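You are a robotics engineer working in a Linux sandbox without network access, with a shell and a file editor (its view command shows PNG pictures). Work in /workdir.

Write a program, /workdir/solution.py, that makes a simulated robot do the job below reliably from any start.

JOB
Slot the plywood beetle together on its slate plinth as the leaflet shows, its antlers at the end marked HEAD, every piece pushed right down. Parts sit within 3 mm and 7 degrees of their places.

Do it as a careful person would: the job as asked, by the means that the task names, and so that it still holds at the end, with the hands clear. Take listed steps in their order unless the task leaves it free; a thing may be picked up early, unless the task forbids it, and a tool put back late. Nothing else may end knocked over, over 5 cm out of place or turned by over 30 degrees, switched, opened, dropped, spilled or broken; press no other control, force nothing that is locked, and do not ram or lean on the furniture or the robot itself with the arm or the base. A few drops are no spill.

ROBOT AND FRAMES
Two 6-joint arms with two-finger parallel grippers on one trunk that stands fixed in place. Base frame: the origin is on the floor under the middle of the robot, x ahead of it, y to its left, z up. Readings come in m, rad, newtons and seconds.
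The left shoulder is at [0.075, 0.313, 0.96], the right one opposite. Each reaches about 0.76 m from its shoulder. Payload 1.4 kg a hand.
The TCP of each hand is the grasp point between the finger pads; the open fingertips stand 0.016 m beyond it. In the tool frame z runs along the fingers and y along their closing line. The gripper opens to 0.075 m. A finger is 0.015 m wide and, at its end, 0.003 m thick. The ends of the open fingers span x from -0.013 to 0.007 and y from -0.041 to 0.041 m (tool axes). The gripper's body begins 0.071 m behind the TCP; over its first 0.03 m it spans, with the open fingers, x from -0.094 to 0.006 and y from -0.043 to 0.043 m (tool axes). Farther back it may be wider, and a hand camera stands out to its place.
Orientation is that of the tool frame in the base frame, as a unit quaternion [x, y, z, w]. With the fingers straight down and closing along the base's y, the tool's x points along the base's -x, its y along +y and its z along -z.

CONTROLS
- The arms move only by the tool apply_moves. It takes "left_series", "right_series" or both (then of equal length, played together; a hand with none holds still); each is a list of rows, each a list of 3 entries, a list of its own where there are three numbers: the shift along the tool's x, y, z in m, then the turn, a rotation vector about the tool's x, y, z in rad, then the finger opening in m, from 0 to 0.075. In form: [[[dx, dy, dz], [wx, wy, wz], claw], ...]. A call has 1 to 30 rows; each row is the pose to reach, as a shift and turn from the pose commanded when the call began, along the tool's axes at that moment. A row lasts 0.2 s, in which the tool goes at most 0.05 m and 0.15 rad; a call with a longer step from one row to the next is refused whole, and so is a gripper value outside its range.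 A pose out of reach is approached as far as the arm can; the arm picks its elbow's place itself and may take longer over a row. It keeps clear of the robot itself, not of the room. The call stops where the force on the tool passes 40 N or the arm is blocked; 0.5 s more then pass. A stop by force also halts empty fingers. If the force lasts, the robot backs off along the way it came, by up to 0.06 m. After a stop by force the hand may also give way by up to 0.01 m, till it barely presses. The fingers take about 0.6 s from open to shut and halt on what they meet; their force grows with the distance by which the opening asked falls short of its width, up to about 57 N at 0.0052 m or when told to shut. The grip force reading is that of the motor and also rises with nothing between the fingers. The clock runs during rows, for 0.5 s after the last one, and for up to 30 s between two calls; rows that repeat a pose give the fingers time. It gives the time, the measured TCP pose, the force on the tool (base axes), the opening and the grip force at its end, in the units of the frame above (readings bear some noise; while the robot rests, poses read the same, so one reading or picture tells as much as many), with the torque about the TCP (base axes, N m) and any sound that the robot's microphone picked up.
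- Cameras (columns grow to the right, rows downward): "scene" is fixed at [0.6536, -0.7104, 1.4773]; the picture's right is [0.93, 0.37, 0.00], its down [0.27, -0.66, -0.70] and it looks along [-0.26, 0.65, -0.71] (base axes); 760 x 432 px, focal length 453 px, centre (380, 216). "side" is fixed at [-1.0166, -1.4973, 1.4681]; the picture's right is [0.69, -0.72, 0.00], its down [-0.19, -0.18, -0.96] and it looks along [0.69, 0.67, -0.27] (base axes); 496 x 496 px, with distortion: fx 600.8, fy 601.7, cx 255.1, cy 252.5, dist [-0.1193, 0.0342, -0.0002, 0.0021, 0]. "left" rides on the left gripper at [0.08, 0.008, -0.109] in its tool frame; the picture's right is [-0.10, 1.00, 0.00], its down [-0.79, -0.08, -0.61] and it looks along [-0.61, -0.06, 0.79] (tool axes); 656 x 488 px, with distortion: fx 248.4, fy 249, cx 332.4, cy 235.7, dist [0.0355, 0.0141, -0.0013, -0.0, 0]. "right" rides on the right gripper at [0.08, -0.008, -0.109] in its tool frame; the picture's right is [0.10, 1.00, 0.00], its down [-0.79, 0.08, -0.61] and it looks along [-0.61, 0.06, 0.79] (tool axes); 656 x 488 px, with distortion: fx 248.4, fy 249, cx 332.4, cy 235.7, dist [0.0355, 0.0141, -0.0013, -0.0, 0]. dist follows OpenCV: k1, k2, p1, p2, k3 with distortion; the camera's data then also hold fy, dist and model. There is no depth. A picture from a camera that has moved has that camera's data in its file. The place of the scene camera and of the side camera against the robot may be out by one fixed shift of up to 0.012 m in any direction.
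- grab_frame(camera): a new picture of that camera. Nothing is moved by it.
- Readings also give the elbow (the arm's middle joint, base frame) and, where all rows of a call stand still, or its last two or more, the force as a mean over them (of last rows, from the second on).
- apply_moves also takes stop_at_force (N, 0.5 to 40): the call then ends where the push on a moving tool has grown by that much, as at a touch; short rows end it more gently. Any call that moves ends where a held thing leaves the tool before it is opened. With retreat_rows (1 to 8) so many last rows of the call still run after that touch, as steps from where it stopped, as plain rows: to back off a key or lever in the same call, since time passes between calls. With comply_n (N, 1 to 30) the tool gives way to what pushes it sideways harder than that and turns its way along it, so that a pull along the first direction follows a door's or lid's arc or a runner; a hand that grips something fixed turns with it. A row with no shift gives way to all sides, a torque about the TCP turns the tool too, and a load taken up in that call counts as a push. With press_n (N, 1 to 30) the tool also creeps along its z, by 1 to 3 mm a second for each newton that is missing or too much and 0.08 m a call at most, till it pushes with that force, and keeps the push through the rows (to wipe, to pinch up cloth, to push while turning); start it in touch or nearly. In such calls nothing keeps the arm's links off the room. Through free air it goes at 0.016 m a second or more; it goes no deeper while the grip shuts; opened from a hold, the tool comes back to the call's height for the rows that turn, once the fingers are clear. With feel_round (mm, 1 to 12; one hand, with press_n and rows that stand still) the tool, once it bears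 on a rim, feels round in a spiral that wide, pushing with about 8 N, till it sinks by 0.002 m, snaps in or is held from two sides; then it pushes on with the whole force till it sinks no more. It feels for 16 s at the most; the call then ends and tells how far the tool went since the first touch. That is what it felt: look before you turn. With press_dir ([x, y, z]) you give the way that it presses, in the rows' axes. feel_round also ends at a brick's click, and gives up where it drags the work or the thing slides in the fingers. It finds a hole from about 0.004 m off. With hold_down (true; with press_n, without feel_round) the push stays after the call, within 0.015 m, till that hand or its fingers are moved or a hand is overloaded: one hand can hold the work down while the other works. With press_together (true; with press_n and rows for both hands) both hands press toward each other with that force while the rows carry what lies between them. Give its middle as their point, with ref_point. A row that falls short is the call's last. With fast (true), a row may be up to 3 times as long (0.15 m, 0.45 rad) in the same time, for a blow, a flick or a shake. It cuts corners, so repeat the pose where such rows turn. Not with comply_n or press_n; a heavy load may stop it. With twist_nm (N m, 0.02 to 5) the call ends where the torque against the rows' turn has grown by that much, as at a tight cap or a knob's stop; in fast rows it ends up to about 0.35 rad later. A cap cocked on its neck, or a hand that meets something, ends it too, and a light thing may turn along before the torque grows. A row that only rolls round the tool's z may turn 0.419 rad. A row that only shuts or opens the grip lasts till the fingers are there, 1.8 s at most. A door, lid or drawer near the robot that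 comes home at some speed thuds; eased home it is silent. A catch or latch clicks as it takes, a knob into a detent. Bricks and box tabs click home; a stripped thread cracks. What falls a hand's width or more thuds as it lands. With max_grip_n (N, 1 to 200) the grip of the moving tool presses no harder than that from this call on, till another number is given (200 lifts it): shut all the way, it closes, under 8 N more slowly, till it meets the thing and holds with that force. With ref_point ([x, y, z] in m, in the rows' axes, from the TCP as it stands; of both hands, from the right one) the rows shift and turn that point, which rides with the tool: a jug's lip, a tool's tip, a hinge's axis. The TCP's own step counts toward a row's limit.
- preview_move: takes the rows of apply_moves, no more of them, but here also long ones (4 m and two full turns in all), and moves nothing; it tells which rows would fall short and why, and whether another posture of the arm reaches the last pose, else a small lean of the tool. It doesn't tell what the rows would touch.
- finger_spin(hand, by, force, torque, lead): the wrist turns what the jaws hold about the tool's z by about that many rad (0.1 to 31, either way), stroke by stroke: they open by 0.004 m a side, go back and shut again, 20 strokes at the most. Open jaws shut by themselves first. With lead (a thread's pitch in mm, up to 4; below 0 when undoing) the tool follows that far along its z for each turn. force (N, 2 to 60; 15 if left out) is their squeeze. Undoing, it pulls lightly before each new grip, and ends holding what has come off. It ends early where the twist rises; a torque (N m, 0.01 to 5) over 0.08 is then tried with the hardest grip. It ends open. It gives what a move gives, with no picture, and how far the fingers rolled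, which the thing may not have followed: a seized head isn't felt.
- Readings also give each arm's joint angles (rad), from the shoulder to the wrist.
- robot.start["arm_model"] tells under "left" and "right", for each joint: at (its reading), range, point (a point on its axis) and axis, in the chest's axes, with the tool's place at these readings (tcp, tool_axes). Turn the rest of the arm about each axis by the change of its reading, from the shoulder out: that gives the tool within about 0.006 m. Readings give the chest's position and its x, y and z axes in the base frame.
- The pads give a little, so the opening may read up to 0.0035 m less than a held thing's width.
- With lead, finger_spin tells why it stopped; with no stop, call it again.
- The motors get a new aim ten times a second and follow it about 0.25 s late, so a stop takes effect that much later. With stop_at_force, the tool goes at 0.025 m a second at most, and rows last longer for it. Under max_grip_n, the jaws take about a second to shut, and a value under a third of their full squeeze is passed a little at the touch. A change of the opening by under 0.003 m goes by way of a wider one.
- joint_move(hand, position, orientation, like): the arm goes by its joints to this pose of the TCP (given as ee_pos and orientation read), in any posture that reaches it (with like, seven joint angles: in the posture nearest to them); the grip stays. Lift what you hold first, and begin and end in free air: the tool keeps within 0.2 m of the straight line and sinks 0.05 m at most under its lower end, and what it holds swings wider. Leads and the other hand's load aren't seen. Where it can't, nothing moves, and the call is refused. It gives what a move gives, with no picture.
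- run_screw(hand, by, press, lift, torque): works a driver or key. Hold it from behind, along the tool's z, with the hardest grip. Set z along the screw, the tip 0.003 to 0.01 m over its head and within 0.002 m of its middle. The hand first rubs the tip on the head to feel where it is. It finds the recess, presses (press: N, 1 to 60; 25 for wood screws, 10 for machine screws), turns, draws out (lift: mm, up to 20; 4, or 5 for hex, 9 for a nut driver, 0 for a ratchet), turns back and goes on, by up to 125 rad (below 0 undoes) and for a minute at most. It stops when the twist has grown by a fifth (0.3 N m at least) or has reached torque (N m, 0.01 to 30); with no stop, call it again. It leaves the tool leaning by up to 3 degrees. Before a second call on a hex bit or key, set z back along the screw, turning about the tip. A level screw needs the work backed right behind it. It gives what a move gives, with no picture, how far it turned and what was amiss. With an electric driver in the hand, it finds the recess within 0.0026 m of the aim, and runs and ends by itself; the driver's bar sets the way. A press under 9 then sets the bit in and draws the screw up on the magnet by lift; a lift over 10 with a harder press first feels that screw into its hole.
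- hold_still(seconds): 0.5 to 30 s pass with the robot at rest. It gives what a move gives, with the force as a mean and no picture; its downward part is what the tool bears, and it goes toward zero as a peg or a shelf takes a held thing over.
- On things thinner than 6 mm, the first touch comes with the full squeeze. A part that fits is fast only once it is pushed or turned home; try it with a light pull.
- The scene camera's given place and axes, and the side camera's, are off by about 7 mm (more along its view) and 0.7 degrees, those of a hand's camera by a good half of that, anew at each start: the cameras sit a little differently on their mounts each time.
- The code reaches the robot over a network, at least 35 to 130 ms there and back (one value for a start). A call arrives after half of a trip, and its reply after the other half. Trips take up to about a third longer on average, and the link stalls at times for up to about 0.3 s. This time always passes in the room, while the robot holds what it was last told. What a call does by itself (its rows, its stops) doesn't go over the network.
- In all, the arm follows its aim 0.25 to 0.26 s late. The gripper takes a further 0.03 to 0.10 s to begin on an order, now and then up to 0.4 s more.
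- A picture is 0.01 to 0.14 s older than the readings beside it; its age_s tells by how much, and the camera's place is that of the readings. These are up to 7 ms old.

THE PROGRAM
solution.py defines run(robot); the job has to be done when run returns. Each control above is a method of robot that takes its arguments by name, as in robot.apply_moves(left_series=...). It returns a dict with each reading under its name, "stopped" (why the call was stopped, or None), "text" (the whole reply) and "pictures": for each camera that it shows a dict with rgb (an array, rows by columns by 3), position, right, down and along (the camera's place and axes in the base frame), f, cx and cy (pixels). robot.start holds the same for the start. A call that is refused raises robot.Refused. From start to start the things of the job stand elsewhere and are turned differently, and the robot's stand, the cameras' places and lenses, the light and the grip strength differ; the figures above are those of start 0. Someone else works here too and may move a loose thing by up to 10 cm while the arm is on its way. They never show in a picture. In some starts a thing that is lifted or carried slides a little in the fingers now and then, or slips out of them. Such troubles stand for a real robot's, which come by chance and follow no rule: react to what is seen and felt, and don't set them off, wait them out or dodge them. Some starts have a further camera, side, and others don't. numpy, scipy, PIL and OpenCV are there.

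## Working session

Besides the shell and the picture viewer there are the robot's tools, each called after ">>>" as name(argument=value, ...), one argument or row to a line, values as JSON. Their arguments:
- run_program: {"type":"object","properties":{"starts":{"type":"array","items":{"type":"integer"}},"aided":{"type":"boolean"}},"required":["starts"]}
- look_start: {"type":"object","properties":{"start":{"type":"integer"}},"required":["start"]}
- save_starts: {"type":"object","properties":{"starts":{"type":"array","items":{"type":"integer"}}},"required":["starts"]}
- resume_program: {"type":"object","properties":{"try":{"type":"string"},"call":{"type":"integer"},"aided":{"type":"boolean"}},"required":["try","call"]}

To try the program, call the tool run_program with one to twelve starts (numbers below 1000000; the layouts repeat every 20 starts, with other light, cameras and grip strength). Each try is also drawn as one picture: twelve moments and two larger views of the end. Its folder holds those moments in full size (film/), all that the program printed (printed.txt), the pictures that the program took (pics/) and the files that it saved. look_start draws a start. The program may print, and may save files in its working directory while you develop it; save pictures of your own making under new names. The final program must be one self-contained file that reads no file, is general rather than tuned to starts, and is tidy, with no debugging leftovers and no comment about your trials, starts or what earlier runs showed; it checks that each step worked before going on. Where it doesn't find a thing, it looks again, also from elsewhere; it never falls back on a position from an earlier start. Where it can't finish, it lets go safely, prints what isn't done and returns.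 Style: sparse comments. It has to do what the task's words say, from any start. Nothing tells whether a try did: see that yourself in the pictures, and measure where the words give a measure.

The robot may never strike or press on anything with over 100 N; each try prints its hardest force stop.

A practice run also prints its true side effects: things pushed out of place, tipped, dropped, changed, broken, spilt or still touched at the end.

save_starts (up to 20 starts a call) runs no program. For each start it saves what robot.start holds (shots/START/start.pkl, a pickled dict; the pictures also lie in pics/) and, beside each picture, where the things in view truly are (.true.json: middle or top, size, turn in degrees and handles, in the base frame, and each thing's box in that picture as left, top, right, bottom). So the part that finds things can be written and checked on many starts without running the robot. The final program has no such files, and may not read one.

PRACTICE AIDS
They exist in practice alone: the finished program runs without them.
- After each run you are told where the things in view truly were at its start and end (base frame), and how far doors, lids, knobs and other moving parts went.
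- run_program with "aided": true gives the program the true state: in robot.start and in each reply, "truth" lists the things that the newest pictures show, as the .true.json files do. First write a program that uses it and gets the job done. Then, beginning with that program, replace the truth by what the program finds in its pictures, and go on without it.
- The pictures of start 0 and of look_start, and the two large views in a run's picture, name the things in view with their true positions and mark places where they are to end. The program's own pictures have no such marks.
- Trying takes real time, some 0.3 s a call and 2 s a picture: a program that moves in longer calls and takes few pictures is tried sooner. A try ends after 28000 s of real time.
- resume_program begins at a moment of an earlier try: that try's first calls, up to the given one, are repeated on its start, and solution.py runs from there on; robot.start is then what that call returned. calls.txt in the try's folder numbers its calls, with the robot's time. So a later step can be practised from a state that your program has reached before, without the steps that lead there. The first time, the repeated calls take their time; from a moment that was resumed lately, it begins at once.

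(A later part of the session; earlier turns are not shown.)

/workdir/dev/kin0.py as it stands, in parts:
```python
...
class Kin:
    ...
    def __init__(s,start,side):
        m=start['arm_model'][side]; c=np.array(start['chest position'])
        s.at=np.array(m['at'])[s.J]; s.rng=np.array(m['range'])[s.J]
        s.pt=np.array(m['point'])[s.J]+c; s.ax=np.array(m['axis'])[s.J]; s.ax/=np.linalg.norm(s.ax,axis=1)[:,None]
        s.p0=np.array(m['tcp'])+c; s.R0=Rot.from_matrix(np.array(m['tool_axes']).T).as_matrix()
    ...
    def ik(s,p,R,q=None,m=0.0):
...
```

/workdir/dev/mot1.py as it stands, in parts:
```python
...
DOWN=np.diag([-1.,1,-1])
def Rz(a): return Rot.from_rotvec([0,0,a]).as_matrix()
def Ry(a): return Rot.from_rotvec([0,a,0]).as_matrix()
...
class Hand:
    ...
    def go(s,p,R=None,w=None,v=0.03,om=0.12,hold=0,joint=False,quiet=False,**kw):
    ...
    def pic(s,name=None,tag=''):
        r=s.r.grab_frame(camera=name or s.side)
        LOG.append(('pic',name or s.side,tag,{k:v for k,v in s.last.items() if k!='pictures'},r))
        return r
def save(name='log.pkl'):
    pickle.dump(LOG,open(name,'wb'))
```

View /workdir/pics/leaf0.png

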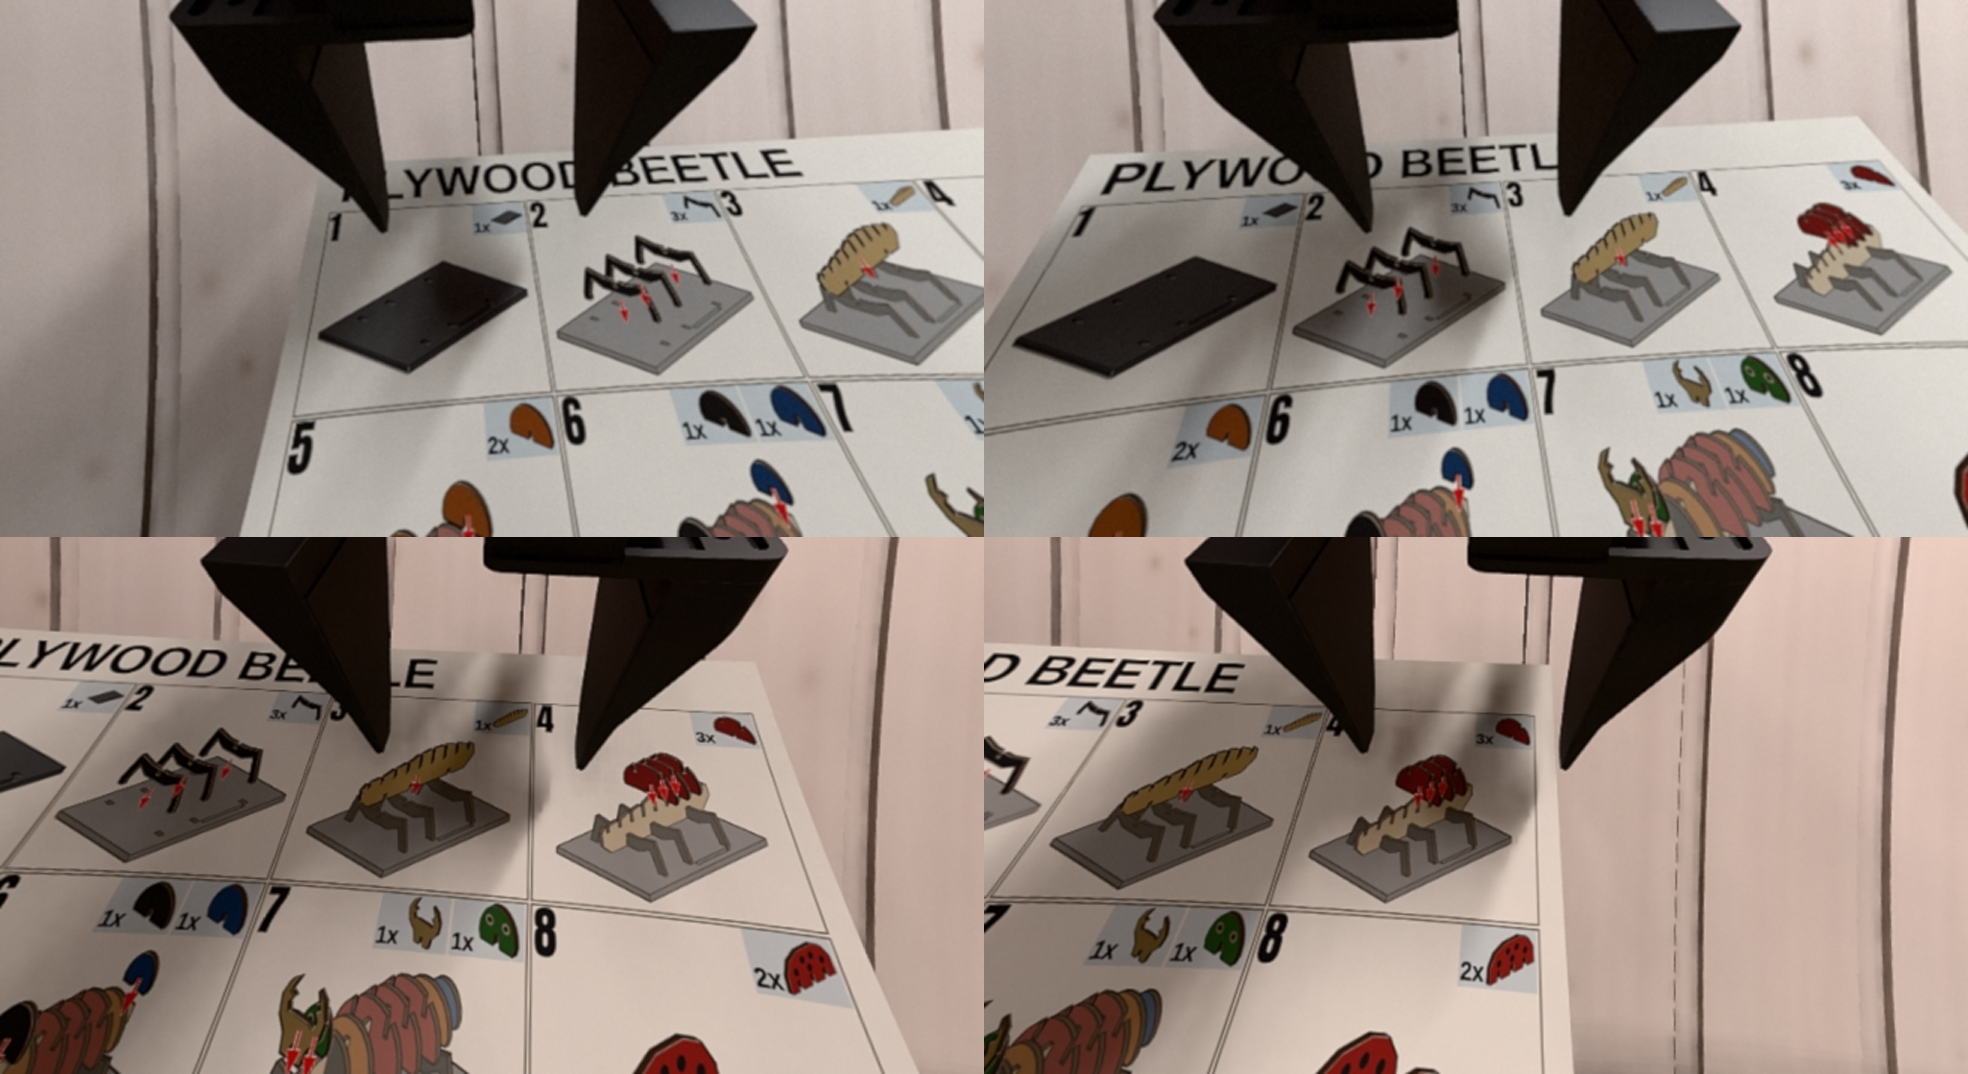

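```bash
cd /workdir; python3 -c "
import pickle,cv2,numpy as np
L=pickle.load(open('runs/004_start4/log.pkl','rb'))
P=[l[4]['pictures'][l[1]]['rgb'][::-1,::-1,::-1] for l in L if l[0]=='pic']
g=lambda a:(255*(a/255.)**0.7).astype(np.uint8)
f=lambda i:cv2.resize(g(P[i][240:,170:500]),None,fx=2,fy=2,interpolation=cv2.INTER_CUBIC)
cv2.imwrite('pics/a.png',np.vstack([np.hstack([f(9),f(2)]),np.hstack([f(10),f(11)]),np.hstack([f(5),f(4)])]))
"
```

```text
(no output)
```

View /workdir/pics/a.png

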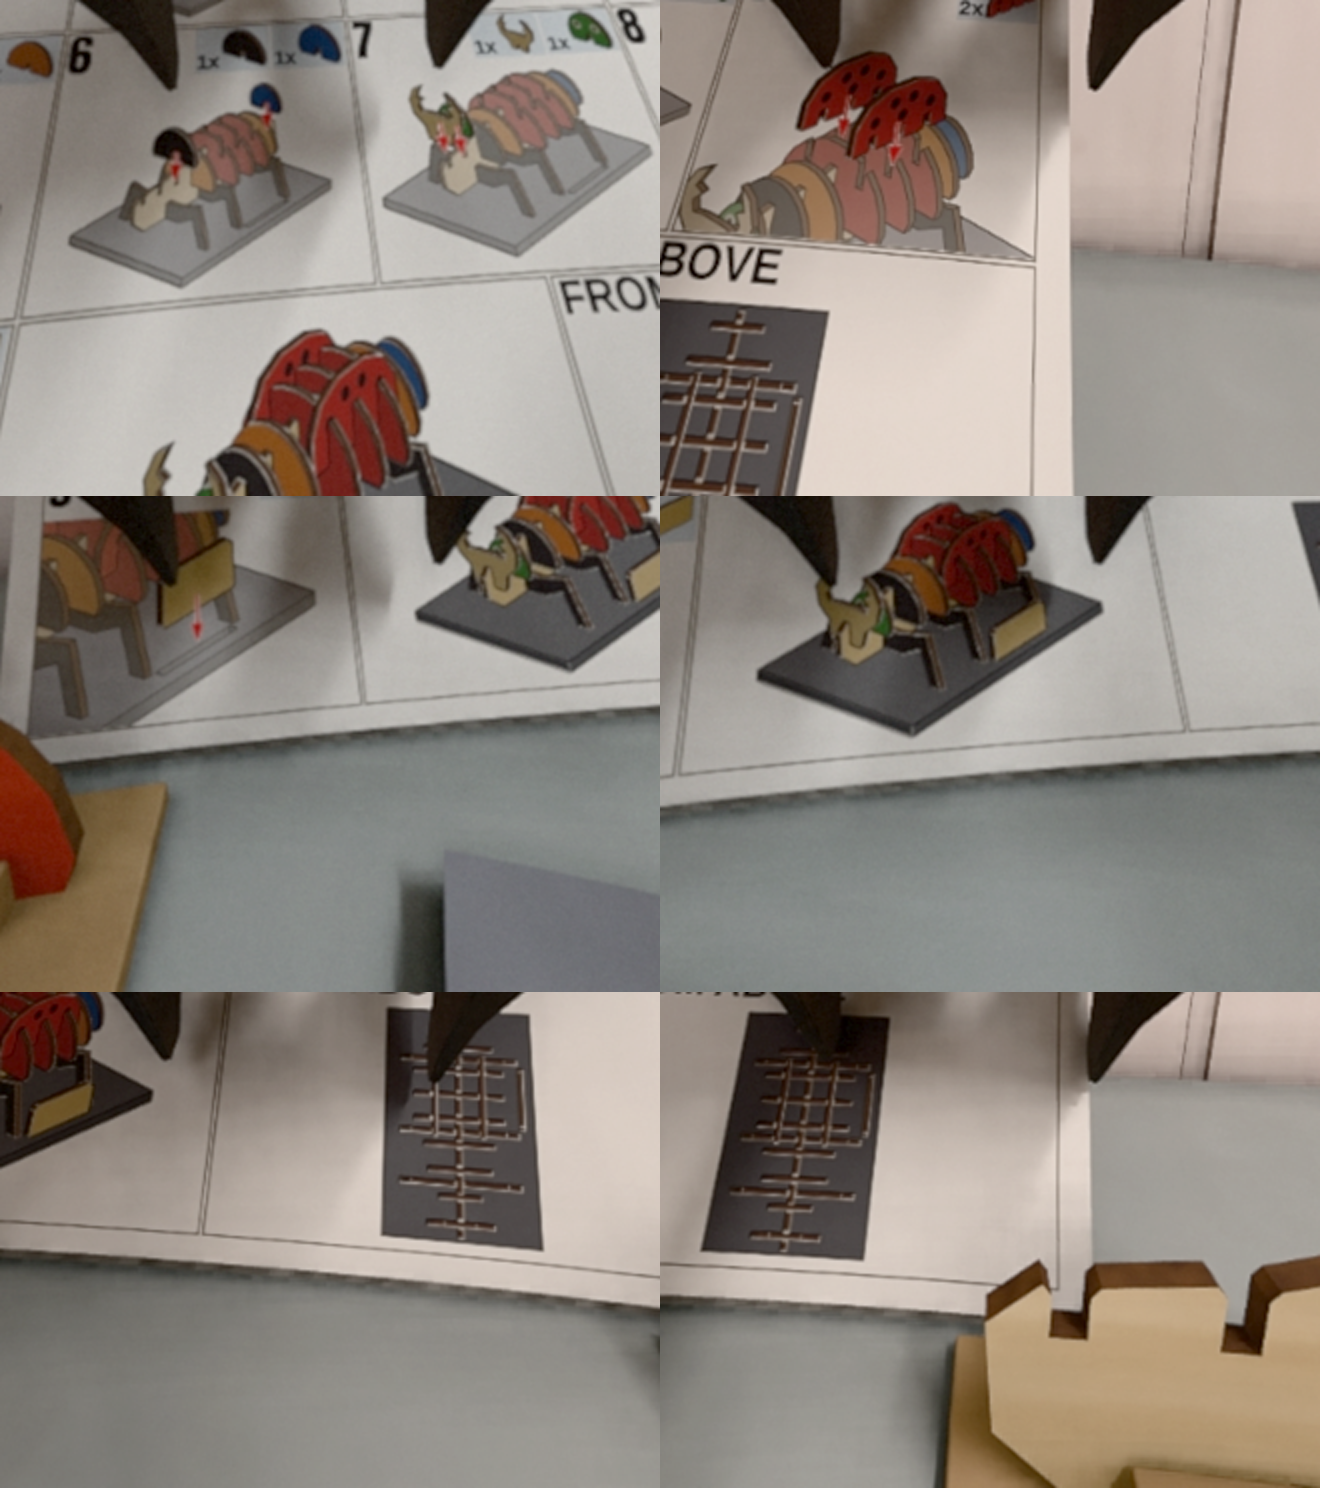

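```bash
cd /workdir; cat > solution.py <<'EOF'
import sys; sys.path.insert(0,'/workdir/dev')
from mot1 import *
def run(robot):
    h=Hand(robot,'right'); l=Hand(robot,'left')
    def view(hand,p,yaw,tilt=0):
        if hand.go(p,Rz(yaw*D)@Ry(-tilt*D)@DOWN,hold=1): hand.pic()
    l.go([0.3,0.42,0.96],DOWN)
    for a in [([.42,.04,.90],0,10),([.42,.04,.84],25,0),([.42,.04,.84],90,10),([.42,.02,.82],115,20),([.36,-0.05,.82],60,20),([.42,.0,.9],0,0),
              ([.42,-.28,.90],0,10),([.36,-.23,.85],0,25),([.36,-.36,.85],0,25),([.46,-.23,.85],0,25),([.46,-.36,.85],0,25),([.57,-.22,.84],0,40),([.57,-.28,.84],0,40),([.57,-.34,.84],0,40),
              ([.44,-.28,.88],0,0),([.44,-.28,.88],-90,0),([.44,-.36,.85],-90,0),([.44,-.36,.85],90,0),([.34,-.36,.83],90,0),([.40,-.22,.85],90,0),([.34,-.22,.85],-90,0)]:
        view(h,*a)
    h.go([0.3,-.4,.95],DOWN)
    for a in [([.42,.31,.90],0,10),([.36,.25,.85],0,25),([.38,.37,.85],0,25),([.46,.25,.85],0,25),([.48,.37,.85],0,25),([.56,.25,.85],0,35),([.56,.37,.85],0,35),
              ([.44,.3,.88],0,0),([.44,.3,.88],90,0),([.44,.37,.85],90,0),([.44,.37,.85],-90,0),([.44,.25,.85],-90,0),([.36,.25,.84],-90,0),([.42,.05,.88],-70,10),([.42,.05,.82],-64,20)]:
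        view(l,*a)
    l.go([0.3,0.4,0.96],DOWN)
    save()
EOF
```

```text
(no output)
```

>>> run_program(
  starts=[11],
  aided=true,
)

```text
start 11: the program ran to its end; ended at 90 s after 71 calls; force stops 0; side effects: none; picture: runs/005_start11/film.png
truly, at the start (base frame, m): slate plinth middle [0.419, 0.044, 0.746], turned 26.0 degrees; leg arch middle [0.335, -0.225, 0.774], turned -90.0 degrees; leg arch middle [0.405, -0.225, 0.774], turned -90.0 degrees; leg arch middle [0.475, -0.225, 0.774], turned -90.0 degrees; beetle spine middle [0.55, -0.28, 0.778], turned -90.0 degrees; antlers middle [0.555, 0.37, 0.78], turned -90.0 degrees; head piece middle [0.36, 0.37, 0.765], turned -90.0 degrees; neck shield middle [0.49, 0.37, 0.768], turned -90.0 degrees; middle rib middle [0.335, 0.25, 0.769], turned -90.0 degrees; large rib middle [0.445, 0.25, 0.774], turned -90.0 degrees; large rib middle [0.5, 0.25, 0.774], turned -90.0 degrees; large rib middle [0.555, 0.25, 0.774], turned -90.0 degrees; middle rib middle [0.39, 0.25, 0.769], turned -90.0 degrees; tail rib middle [0.425, 0.37, 0.765], turned -90.0 degrees; wing case middle [0.405, -0.36, 0.769], turned -90.0 degrees; wing case middle [0.475, -0.36, 0.769], turned -90.0 degrees
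truly, at the end (base frame, m): slate plinth middle [0.419, 0.044, 0.746], turned 26.0 degrees; leg arch middle [0.335, -0.225, 0.774], turned -90.0 degrees; leg arch middle [0.405, -0.225, 0.774], turned -90.0 degrees; leg arch middle [0.475, -0.225, 0.774], turned -90.0 degrees; beetle spine middle [0.55, -0.28, 0.778], turned -90.0 degrees; antlers middle [0.555, 0.37, 0.78], turned -90.0 degrees; head piece middle [0.36, 0.37, 0.765], turned -90.0 degrees; neck shield middle [0.49, 0.37, 0.768], turned -90.0 degrees; middle rib middle [0.335, 0.25, 0.769], turned -90.0 degrees; large rib middle [0.445, 0.25, 0.774], turned -90.0 degrees; large rib middle [0.5, 0.25, 0.774], turned -90.0 degrees; large rib middle [0.555, 0.25, 0.774], turned -90.0 degrees; middle rib middle [0.39, 0.25, 0.769], turned -90.0 degrees; tail rib middle [0.425, 0.37, 0.765], turned -90.0 degrees; wing case middle [0.405, -0.36, 0.769], turned -90.0 degrees; wing case middle [0.475, -0.36, 0.769], turned -90.0 degrees
 0.1, -0.9] w 0.0749 0.0
right t 32.5 cmd [ 0.44 -0.28  0.88] err [-1.4  2.7 -3.6] [0.16 0.81 0.65] F [6.1, 0.4, 0.9] w 0.0749 0.0
right t 33.9 cmd [ 0.44 -0.36  0.85] err [-2.6  1.9  1.4] [ 0.08  0.41 -0.32] F [-4.1, 2.0, 0.6] w 0.0749 0.0
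right t 40.3 cmd [ 0.44 -0.36  0.85] err [-0.7 -1.6 -4.5] [ 0.    0.97 -0.65] F [4.4, -0.4, -0.7] w 0.0749 0.1
right t 41.9 cmd [ 0.34 -0.36  0.83] err [ 1.   1.4 -1.4] [ 0.    0.81 -0.4 ] F [4.3, -0.2, -0.4] w 0.0749 0.0
right t 44.0 cmd [ 0.4  -0.22  0.85] err [-0.6 -1.4  0.6] [ 0.57 -0.41  0.32] F [-4.9, -2.3, 0.6] w 0.0749 0.0
right t 50.3 cmd [ 0.34 -0.22  0.85] err [-0.5  0.1 -1.9] [-0.16  0.81  0.65] F [4.1, 1.5, -0.2] w 0.0749 0.1
right t 53.7 cmd [ 0.3  -0.4   0.95] err [-0.4  2.  -4.9] [ 0.    0.8  -0.11] F [3.9, -1.0, -0.8] w 0.0749 0.0
left t 55.7 cmd [0.42 0.31 0.9 ] err [-2.3 -0.4  1.6] [-0.34  0.13 -0.03] F [-0.8, 1.8, 1.0] w 0.0749 0.1
left t 57.4 cmd [0.36 0.25 0.85] err [ 0.2  1.1 -1. ] [-0.31  0.65 -0.19] F [5.0, -0.3, -1.0] w 0.0749 0.0
left t 59.2 cmd [0.38 0.37 0.85] err [-1.8 -0.8  0.7] [ 0.37 -0.18  0.43] F [-3.5, -1.6, 0.1] w 0.0749 0.1
left t 61.0 cmd [0.46 0.25 0.85] err [-0.9 -0.4  0.7] [-0.42 -0.41 -0.21] F [-4.6, 2.2, -0.8] w 0.0749 0.0
left t 62.9 cmd [0.48 0.37 0.85] err [-0.4 -0.8  2. ] [ 0.37 -0.29  0.43] F [-6.0, -3.3, 0.2] w 0.0749 0.0
left t 64.7 cmd [0.56 0.25 0.85] err [-3.8  0.8  1.8] [-0.16  0.45 -0.65] F [-6.7, 1.5, 0.7] w 0.0749 0.1
left t 66.3 cmd [0.56 0.37 0.85] err [-0.7 -1.4  3.3] [ 0.4  -0.38  0.25] F [-6.9, -1.8, -0.7] w 0.0749 0.0
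left t 68.4 cmd [0.44 0.3  0.88] err [-0.6  0.5  2.7] [-0.34 -0.57 -0.34] F [-5.4, 0.8, -0.8] w 0.0749 0.1
left t 72.0 cmd [0.44 0.3  0.88] err [-1.2 -2.6 -4.1] [-0.41  0.73 -0.81] F [4.4, -0.1, 0.3] w 0.0749 0.0
left t 73.5 cmd [0.44 0.37 0.85] err [-2.9 -3.5  1.3] [-0.32  0.32 -0.08] F [-4.5, -2.4, -1.1] w 0.0749 0.1
left t 79.8 cmd [0.44 0.37 0.85] err [-1.1  1.4 -4. ] [-0.24  0.73  0.32] F [5.0, 0.9, -0.7] w 0.0749 0.1
left t 81.4 cmd [0.44 0.25 0.85] err [0.1 1.1 3.1] [-0.49 -0.65 -0.32] F [-5.3, 2.5, -1.0] w 0.0749 0.0
left t 82.9 cmd [0.36 0.25 0.84] err [ 1.3  0.1 -2.5] [-0.32  0.49 -0.32] F [4.5, -0.5, -0.5] w 0.0749 0.1
left t 85.3 cmd [0.42 0.05 0.88] err [1.1 2.9 2.9] [-0.06 -0.89 -0.05] F [-5.2, 4.2, -1.2] w 0.0749 0.1
left t 86.8 cmd [0.42 0.05 0.82] err [-1.  -0.8 -3.7] [ 0.95  0.05 -0.57] F [5.4, -3.9, -2.4] w 0.0749 0.1
left t 90.2 cmd [0.3  0.4  0.96] err [ 0.7 -2.7 -1.2] [-0.46 -0.34  0.  ] F [-3.1, -1.8, -1.3] w 0.0749 0.0
```

```bash
cd /workdir; cat > dev/vw.py <<'EOF'
import pickle,cv2,numpy as np
def pics(run):
    L=pickle.load(open(f'/workdir/runs/{run}/log.pkl','rb'))
    return [dict(l[4]['pictures'][l[1]],side=l[1],tag=l[2],rd=l[3],truth=l[4].get('truth')) for l in L if l[0]=='pic']
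def g(a,p=0.75): return (255*(a/255.)**p).astype(np.uint8)
def sheet(ims,cols,name='a'):
    h=max(i.shape[0] for i in ims);w=max(i.shape[1] for i in ims)
    ims=[cv2.copyMakeBorder(i,0,h-i.shape[0],0,w-i.shape[1],0) for i in ims]
    while len(ims)%cols: ims.append(np.zeros_like(ims[0]))
    cv2.imwrite(f'/workdir/pics/{name}.png',np.vstack([np.hstack(ims[k:k+cols]) for k in range(0,len(ims),cols)]))
def lab(im,t):
    im=np.ascontiguousarray(im); cv2.putText(im,str(t),(3,16),0,0.55,(0,255,255),2); return im
EOF
python3 -c "
import sys; sys.path.insert(0,'dev')
from vw import *
P=pics('005_start11');print(len(P))
sheet([lab(g(P[i]['rgb'][:330,:,::-1]),i) for i in (1,2,6,7,8,10,11,13,15,17,20,21)],3)
"; grep UNREACH runs/005_start11/printed.txt
```

```text
34
UNREACHABLE [0.42 0.04 0.84]
UNREACHABLE [0.42 0.   0.9 ]
```

View /workdir/pics/a.png

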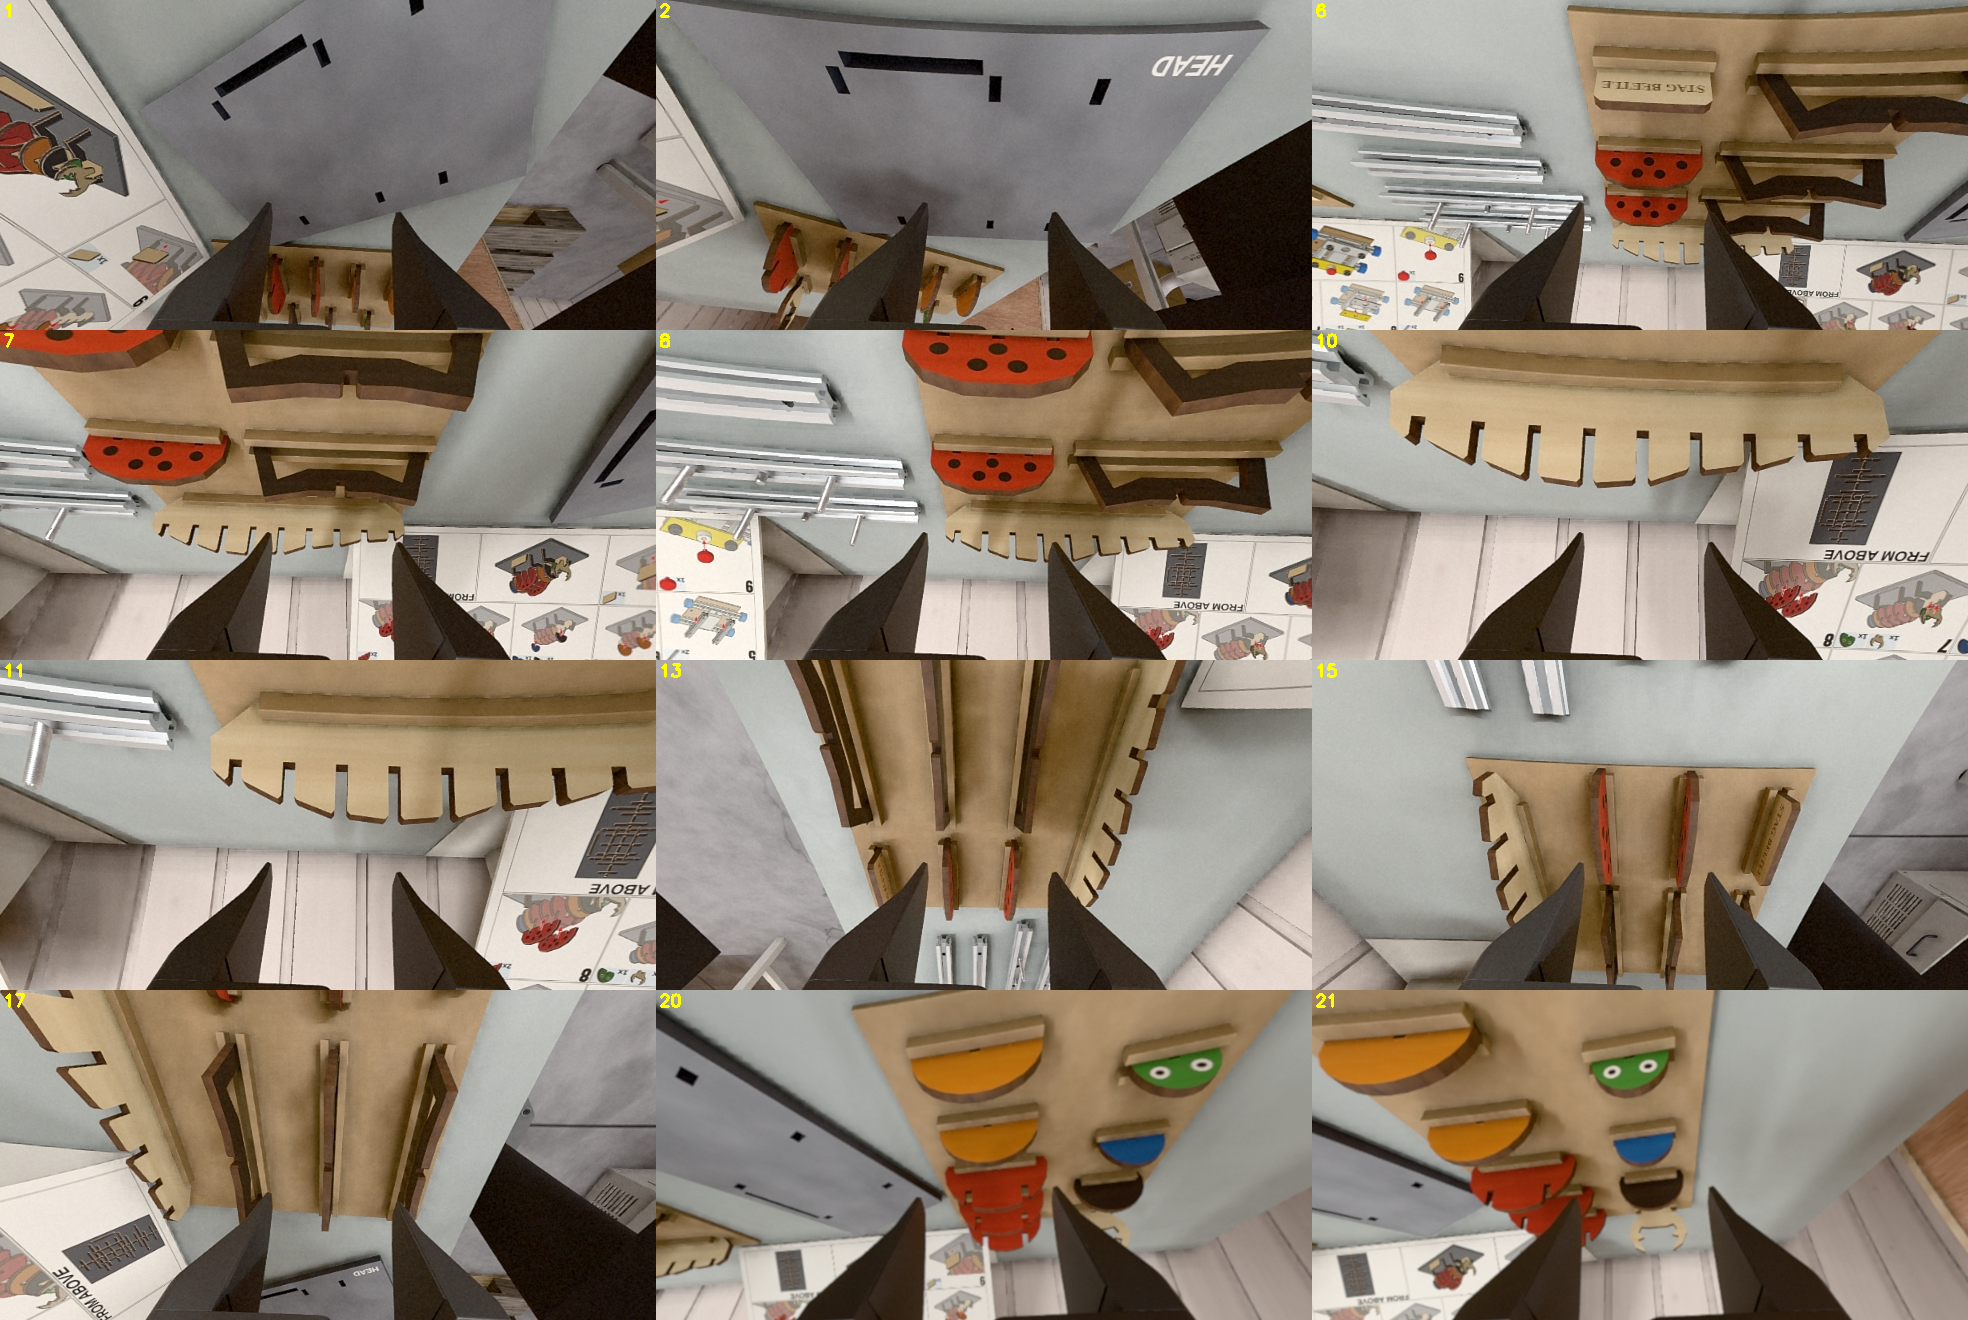

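```bash
cd /workdir; cat >> dev/vw.py <<'EOF'
from scipy.spatial.transform import Rotation as Rot
def K(c): return np.array([[c['f'],0,c['cx']],[0,c.get('fy',c['f']),c['cy']],[0,0,1.]])
def campose(c): return np.array(c['position']),Rot.from_matrix(np.array([c['right'],c['down'],c['along']]).T).as_matrix()
def proj(c,X,pose=None):
    p,R=pose or campose(c)
    Y=(np.asarray(X,float)-p)@R
    x,y=Y[...,0]/Y[...,2],Y[...,1]/Y[...,2]
    k1,k2,p1,p2,k3=c.get('dist',[0]*5); r=x*x+y*y; s=1+r*(k1+r*(k2+r*k3))
    return np.stack([c['f']*(x*s+2*p1*x*y+p2*(r+2*x*x))+c['cx'],c.get('fy',c['f'])*(y*s+p1*(r+2*y*y)+2*p2*x*y)+c['cy']],-1)
def rect(c,o,ex,ey,xr,yr,res,pose=None,p=0.75):
    xs=np.arange(xr[0],xr[1],res);ys=np.arange(yr[1],yr[0],-res)
    X=np.array(o)+xs[None,:,None]*np.array(ex)+ys[:,None,None]*np.array(ey)
    U=proj(c,X,pose).astype(np.float32)
    return g(cv2.remap(c['rgb'],U[...,0],U[...,1],cv2.INTER_CUBIC)[:,:,::-1],p)
def grid(im,xr,yr,res,step=0.01,col=(255,255,0)):
    im=np.ascontiguousarray(im);o=im.copy()
    for k in range(int(np.ceil(xr[0]/step)),int(xr[1]/step)+1):
        u=int(round((k*step-xr[0])/res));cv2.line(o,(u,0),(u,im.shape[0]),col,1)
        cv2.putText(im,str(int(round(k*step*1000))),(u+1,im.shape[0]-3),0,0.35,(0,255,255),1)
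    for k in range(int(np.ceil(yr[0]/step)),int(yr[1]/step)+1):
        v=int(round((yr[1]-k*step)/res));cv2.line(o,(0,v),(im.shape[1],v),col,1)
        cv2.putText(im,str(int(round(k*step*1000))),(1,v-2),0,0.35,(0,255,255),1)
    return cv2.addWeighted(im,0.75,o,0.25,0)
EOF
python3 -c "
import sys; sys.path.insert(0,'dev')
from vw import *
P=pics('005_start11')
a=np.radians(26);ex=[np.cos(a),np.sin(a),0];ey=[-np.sin(a),np.cos(a),0]
xr=(-.16,.16);yr=(-.11,.11)
sheet([lab(grid(rect(P[i],[.419,.044,.752],ex,ey,xr,yr,.0005),xr,yr,.0005,.02),i) for i in (0,1,2,3,32,33)],2)
"
```

```text
(no output)
```

View /workdir/pics/a.png

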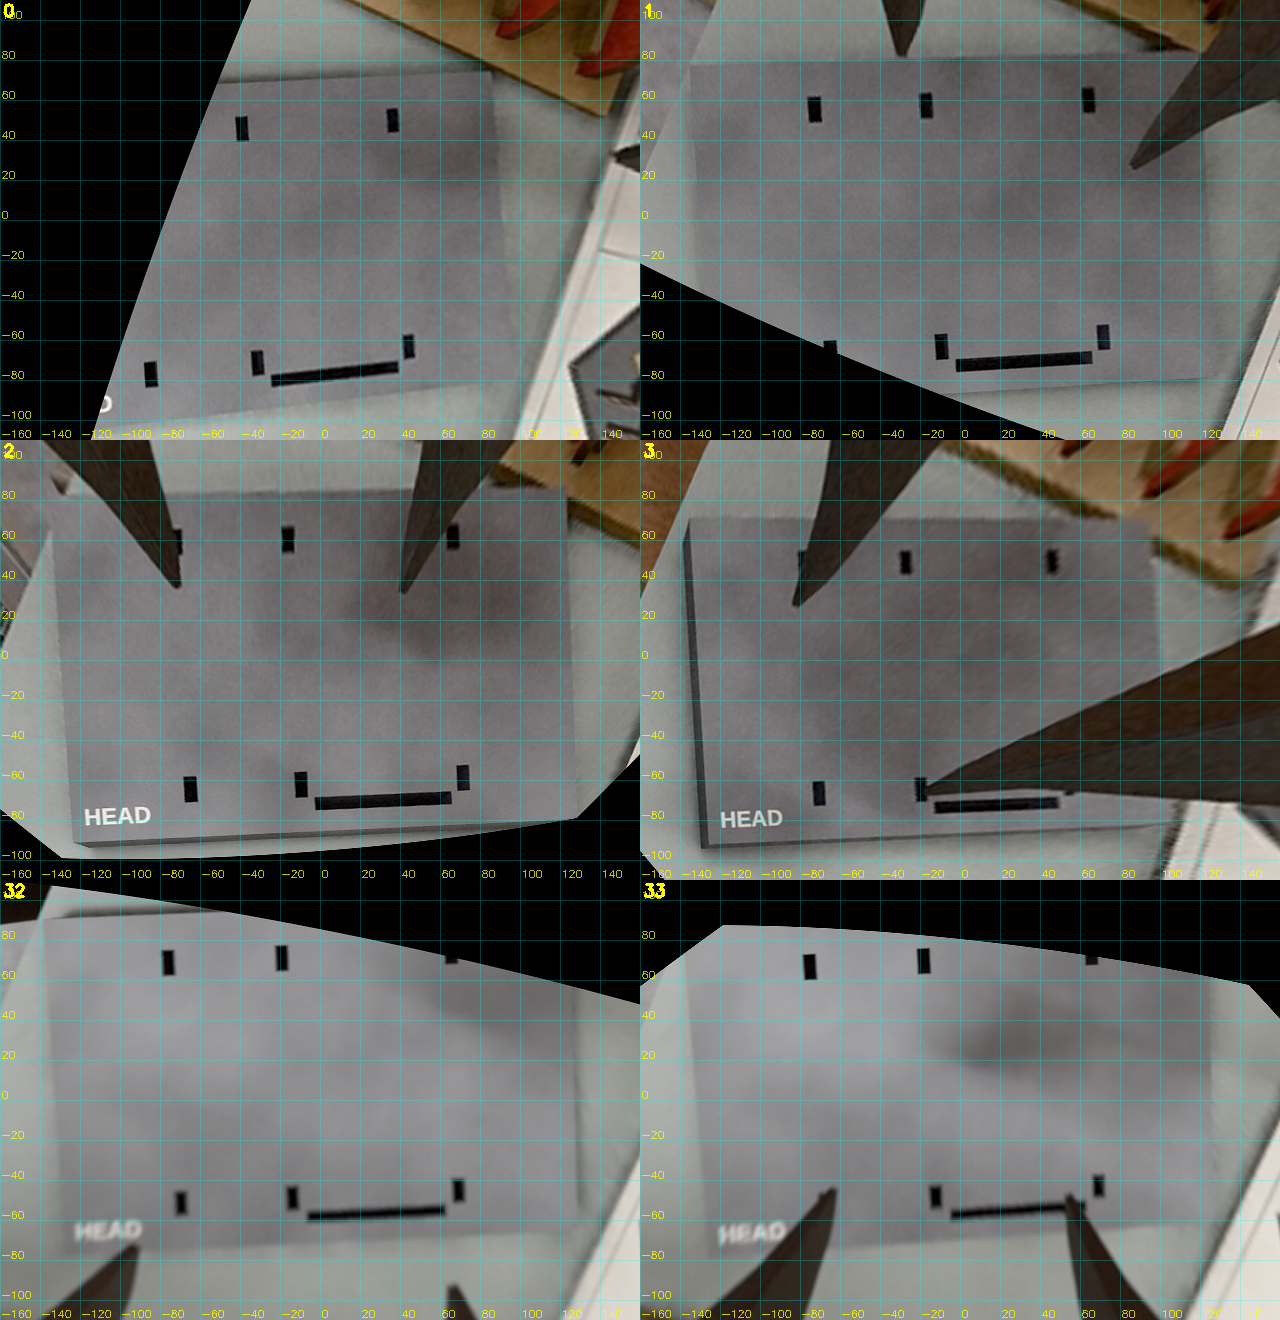

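```bash
cd /workdir; cat > dev/t1.py <<'EOF'
import sys; sys.path.insert(0,'/workdir/dev')
from vw import *
from scipy.optimize import least_squares
np.set_printoptions(precision=2,suppress=True,linewidth=200)
P=pics('005_start11')
a=np.radians(26);ex=np.array([np.cos(a),np.sin(a),0]);ey=np.array([-np.sin(a),np.cos(a),0]);o=np.array([.419,.044,.752])
M=np.array([(-67.5,61),(-13.5,61),(67.5,61),(-67.5,-61),(-13.5,-61),(67.5,-61),(27,-71)])/1000
for i in (0,1,2,3,32,33):
    c=P[i]
    im=rect(c,o,ex,ey,(-.16,.16),(-.11,.11),.0005).mean(2)
    n,L,st,ce=cv2.connectedComponentsWithStats((im<45).astype(np.uint8))
    B=[(-.16+x*.0005,.11-y*.0005) for (x,y),s in zip(ce,st) if 180<s[4]<2200]
    B=np.array(B); sh={0:(-.025,-.012),3:(-.015,-.008)}.get(i,(0,0))
    X=[];U=[]
    for m in M:
        d=np.linalg.norm(B-m-sh,axis=1)
        if d.min()<.02: X.append(o+m[0]*ex+m[1]*ey); b=B[d.argmin()];U.append(proj(c,o+b[0]*ex+b[1]*ey))
    p,R=campose(c)
    f=lambda x:(proj(c,X,(p+x[:3],Rot.from_rotvec(x[3:]).as_matrix()@R))-U).ravel()
    r=least_squares(f,np.zeros(6))
    tcp=np.array(c['rd'][c['side']+'_ee_pos'])
    print(i,len(X),'cam dp',r.x[:3]*1000,'rot',np.degrees(r.x[3:]),'tcp dp',(r.x[:3]+np.cross(r.x[3:],tcp-p))*1000,'rms',r.fun.std().round(2),c['rd'][c['side']+'_joint angles'])
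EOF
python3 dev/t1.py; python3 -c "
import sys,pickle; sys.path.insert(0,'dev')
from mot1 import *
np.set_printoptions(precision=2,suppress=True,linewidth=200)
st=pickle.load(open('shots/11/start.pkl','rb'))
L=pickle.load(open('runs/005_start11/log.pkl','rb'))
K={s:Kin(st,s) for s in ('left','right')};prev={}
for l in L:
    if l[0]=='move':
        k=K[l[1]];q=np.array(l[4][l[1]+'_joint angles'])[k.J]
        qc,e=k.ik(l[2],l[3],q)
        print(l[1],'dq',(qc-prev.get(l[1],qc))/D,'err',(q-qc)/D);prev[l[1]]=qc
" | head -30
```

```text
0 6 cam dp [-3.71 22.24  2.17] rot [ 1.09 -3.88 -3.73] tcp dp [ 3.08 17.77  8.8 ] rms 0.85 [0.733, 1.059, 0.0, 0.517, 1.436, 1.682, 0.728]
1 6 cam dp [-7.85 -5.14 -4.89] rot [ 2.1  -0.33 -3.46] tcp dp [-1.44 -1.36 -1.36] rms 0.82 [0.773, 1.011, 0.0, 0.845, 1.152, 1.456, -0.773]
2 5 cam dp [-8.71 -3.2  -1.99] rot [ 0.65 -0.61 -2.94] tcp dp [-2.93  0.52 -1.48] rms 0.24 [0.702, 0.915, 0.0, 1.15, 1.0, 1.243, -1.288]
3 4 cam dp [-9.56  1.4   3.93] rot [ 1.22 -0.62 -2.5 ] tcp dp [-4.34  0.98  6.59] rms 0.17 [0.684, 0.483, 0.0, 1.901, 0.442, 1.443, -0.353]
32 3 cam dp [  1.32   5.26 -13.4 ] rot [-4.01 -2.52 -2.27] tcp dp [ 1.7  -2.41 -5.53] rms 0.0 [0.621, 0.679, 0.0, 1.283, 1.021, 1.478, -0.595]
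33 2 cam dp [  4.07 -10.43  -2.53] rot [ 1.3  -2.41 -2.1 ] tcp dp [  3.52 -10.24  -3.09] rms 0.0 [0.597, 0.648, 0.0, 1.625, 0.578, 1.408, -0.508]
left dq [0. 0. 0. 0. 0. 0.] err [ 0.11 -0.51  0.76 -0.24  0.58  0.34]
right dq [0. 0. 0. 0. 0. 0.] err [-0.26  0.12 -0.97  0.86 -0.33 -0.11]
right dq [  2.31  -2.41  18.29 -15.5  -13.81 -86.82] err [-0.27 -0.22 -0.46  0.08  0.53  0.71]
right dq [ -4.71  -6.97  17.56  -8.87 -12.2  -29.24] err [ 0.37  1.25 -0.55  0.24  0.53  0.44]
right dq [ -0.86 -24.47  42.8  -31.76  12.26  54.4 ] err [ 0.2   0.96 -0.32  0.03 -0.28 -0.38]
right dq [-35.94  -5.08 -13.1   26.96   7.57  22.85] err [ 0.15 -0.72  0.58 -0.34 -0.34 -0.32]
right dq [ 11.5  -18.15  36.95 -33.11   5.57  10.24] err [-0.46  0.65 -0.5   0.34 -0.58 -0.53]
right dq [-27.12  -0.52   0.58  -0.24 -11.37 -24.66] err [ 0.18 -0.38  0.63 -0.28  0.36  0.41]
right dq [ 23.29  19.71 -24.96   5.11   9.78  21.16] err [-0.3  -0.78  0.79 -0.4  -0.49 -0.46]
right dq [-19.96  -0.35   0.52  -0.27  -8.4  -18.12] err [ 0.12 -0.55  0.67 -0.36  0.41  0.35]
right dq [ 19.61  13.73 -12.95 -15.6   10.54  16.36] err [-0.3  -0.53  0.32  0.97 -0.56 -0.48]
right dq [-7.76 -1.34  2.37 -1.46 -4.97 -5.98] err [ 0.3   0.7  -0.84  1.    0.39  0.4 ]
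right dq [-7.86  0.27 -0.47  0.29 -5.05 -6.02] err [ 0.14  0.43 -0.19  0.65  0.34  0.29]
right dq [  7.94   1.63 -19.23  57.48   3.37   6.71] err [-0.29 -0.68  0.76 -0.57 -0.22 -0.58]
right dq [-6.3  -9.62 15.1  -5.48 -0.   83.7 ] err [ 0.39  0.81 -0.37  0.33 -0.1  -0.23]
right dq [-11.7    4.95  -0.43  -4.53   0.   -11.7 ] err [ 0.17 -0.42  0.41  0.44  0.13  0.58]
right dq [  12.88   -2.73    4.31   -1.58    0.   -167.12] err [-0.28  1.22 -0.75  0.41  0.01  0.4 ]
right dq [ -0.86 -16.97  29.41 -12.45   0.    -0.86] err [ 0.3   1.05 -0.83  0.6   0.01  0.69]
right dq [ 23.31  13.31 -23.83  10.52   0.    23.31] err [-0.33 -0.86  1.   -0.75 -0.39 -0.62]
right dq [-12.68 -15.55  21.17  -5.62  -0.   167.32] err [ 0.04  0.89 -0.69  0.57  0.13 -0.64]
right dq [ -26.76   -3.3   -20.37   23.67    0.   -116.76] err [ 0.5   0.58  0.6  -0.47  0.3   0.62]
left dq [ 21.39  13.52  -4.26 -19.26  -0.27  21.41] err [-0.2  -0.45  0.32  0.28 -0.41 -0.21]
left dq [ 12.04 -19.04  37.92 -33.52   4.69  11.05] err [-0.49  0.6  -0.58  0.63 -0.63 -0.44]
left dq [-24.11   4.94  -5.51   0.82 -10.12 -21.91] err [ 0.29 -0.62  0.63 -0.3   0.49  0.44]
left dq [ 21.3   14.58 -18.99   4.     8.95  19.35] err [-0.09 -0.53  0.6  -0.58 -0.55 -0.17]
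left dq [-17.9    4.46  -6.63   2.32  -7.54 -16.24] err [ 0.16 -0.58  0.41 -0.31  0.46  0.43]
left dq [16.66  8.5  -9.91 -8.76  8.   14.56] err [-0.18 -0.65  0.52  0.43 -0.49 -0.61]
left dq [-15.5    0.57  -0.97   0.57  -8.87 -12.73] err [ 0.31 -0.76  0.64 -0.43  0.59  0.2 ]
left dq [  9.03   0.95 -13.05  46.76   5.16   7.42] err [-0.18 -0.8   0.68 -0.38 -0.39 -0.52]
left dq [-6.6  -9.13 14.35 -5.22 -0.   83.4 ] err [ 0.3   0.83 -0.09  0.03 -0.28 -0.6 ]
```

```bash
cd /workdir; cat > solution.py <<'EOF'
import sys; sys.path.insert(0,'/workdir/dev')
from mot1 import *
def run(robot):
    h=Hand(robot,'right'); l=Hand(robot,'left')
    H={'right':h,'left':l}
    l.go([0.3,0.42,0.93],DOWN)
    def show(hand,x,y,ztop,wide):
        sg=1 if hand is h else -1
        other=l if hand is h else h
        R=Rz(sg*90*D)@DOWN
        hand.go([x,y,0.87],R,w=0.035,hold=1); hand.pic(tag='above')
        hand.go([x,y,ztop],R,v=0.015,hold=1); hand.pic(tag='down')
        r=hand.go([x,y,ztop],R,w=0.0,hold=4,max_grip_n=30)
        hand.pic(tag='shut')
        hand.go([x,y,0.89],R,v=0.015); hand.pic(tag='up')
        R2=DOWN
        c=np.array([0.37,-sg*0.06,0.90])
        hand.go(c,R2,hold=1)
        Ro=Rz(-sg*90*D)@Ry(-45*D)@DOWN
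        for dx,d in ((0,wide),(0.03,wide),(-0.03,wide*0.9)):
            other.go(c+[dx,sg*d,-0.055],Ro,hold=1); other.pic(tag='side')
        other.go(c+[0,sg*0.2,-0.02],Ro)
        hand.go([x,y,0.89],R)
        hand.go([x,y,0.835],R,v=.02,hold=1); hand.pic(tag='back')
        hand.go([x,y,ztop],R,v=0.005,stop_at_force=12)
        hand.go(hand.p,R,w=0.035,hold=3)
        hand.go([x,y,0.89],R,v=0.02); hand.pic(tag='left')
    l.go([0.37,0.16,0.88],Rz(-90*D)@Ry(-45*D)@DOWN)
    show(h,0.405,-0.225,0.793,0.045)
    save()
EOF
```

```text
(no output)
```

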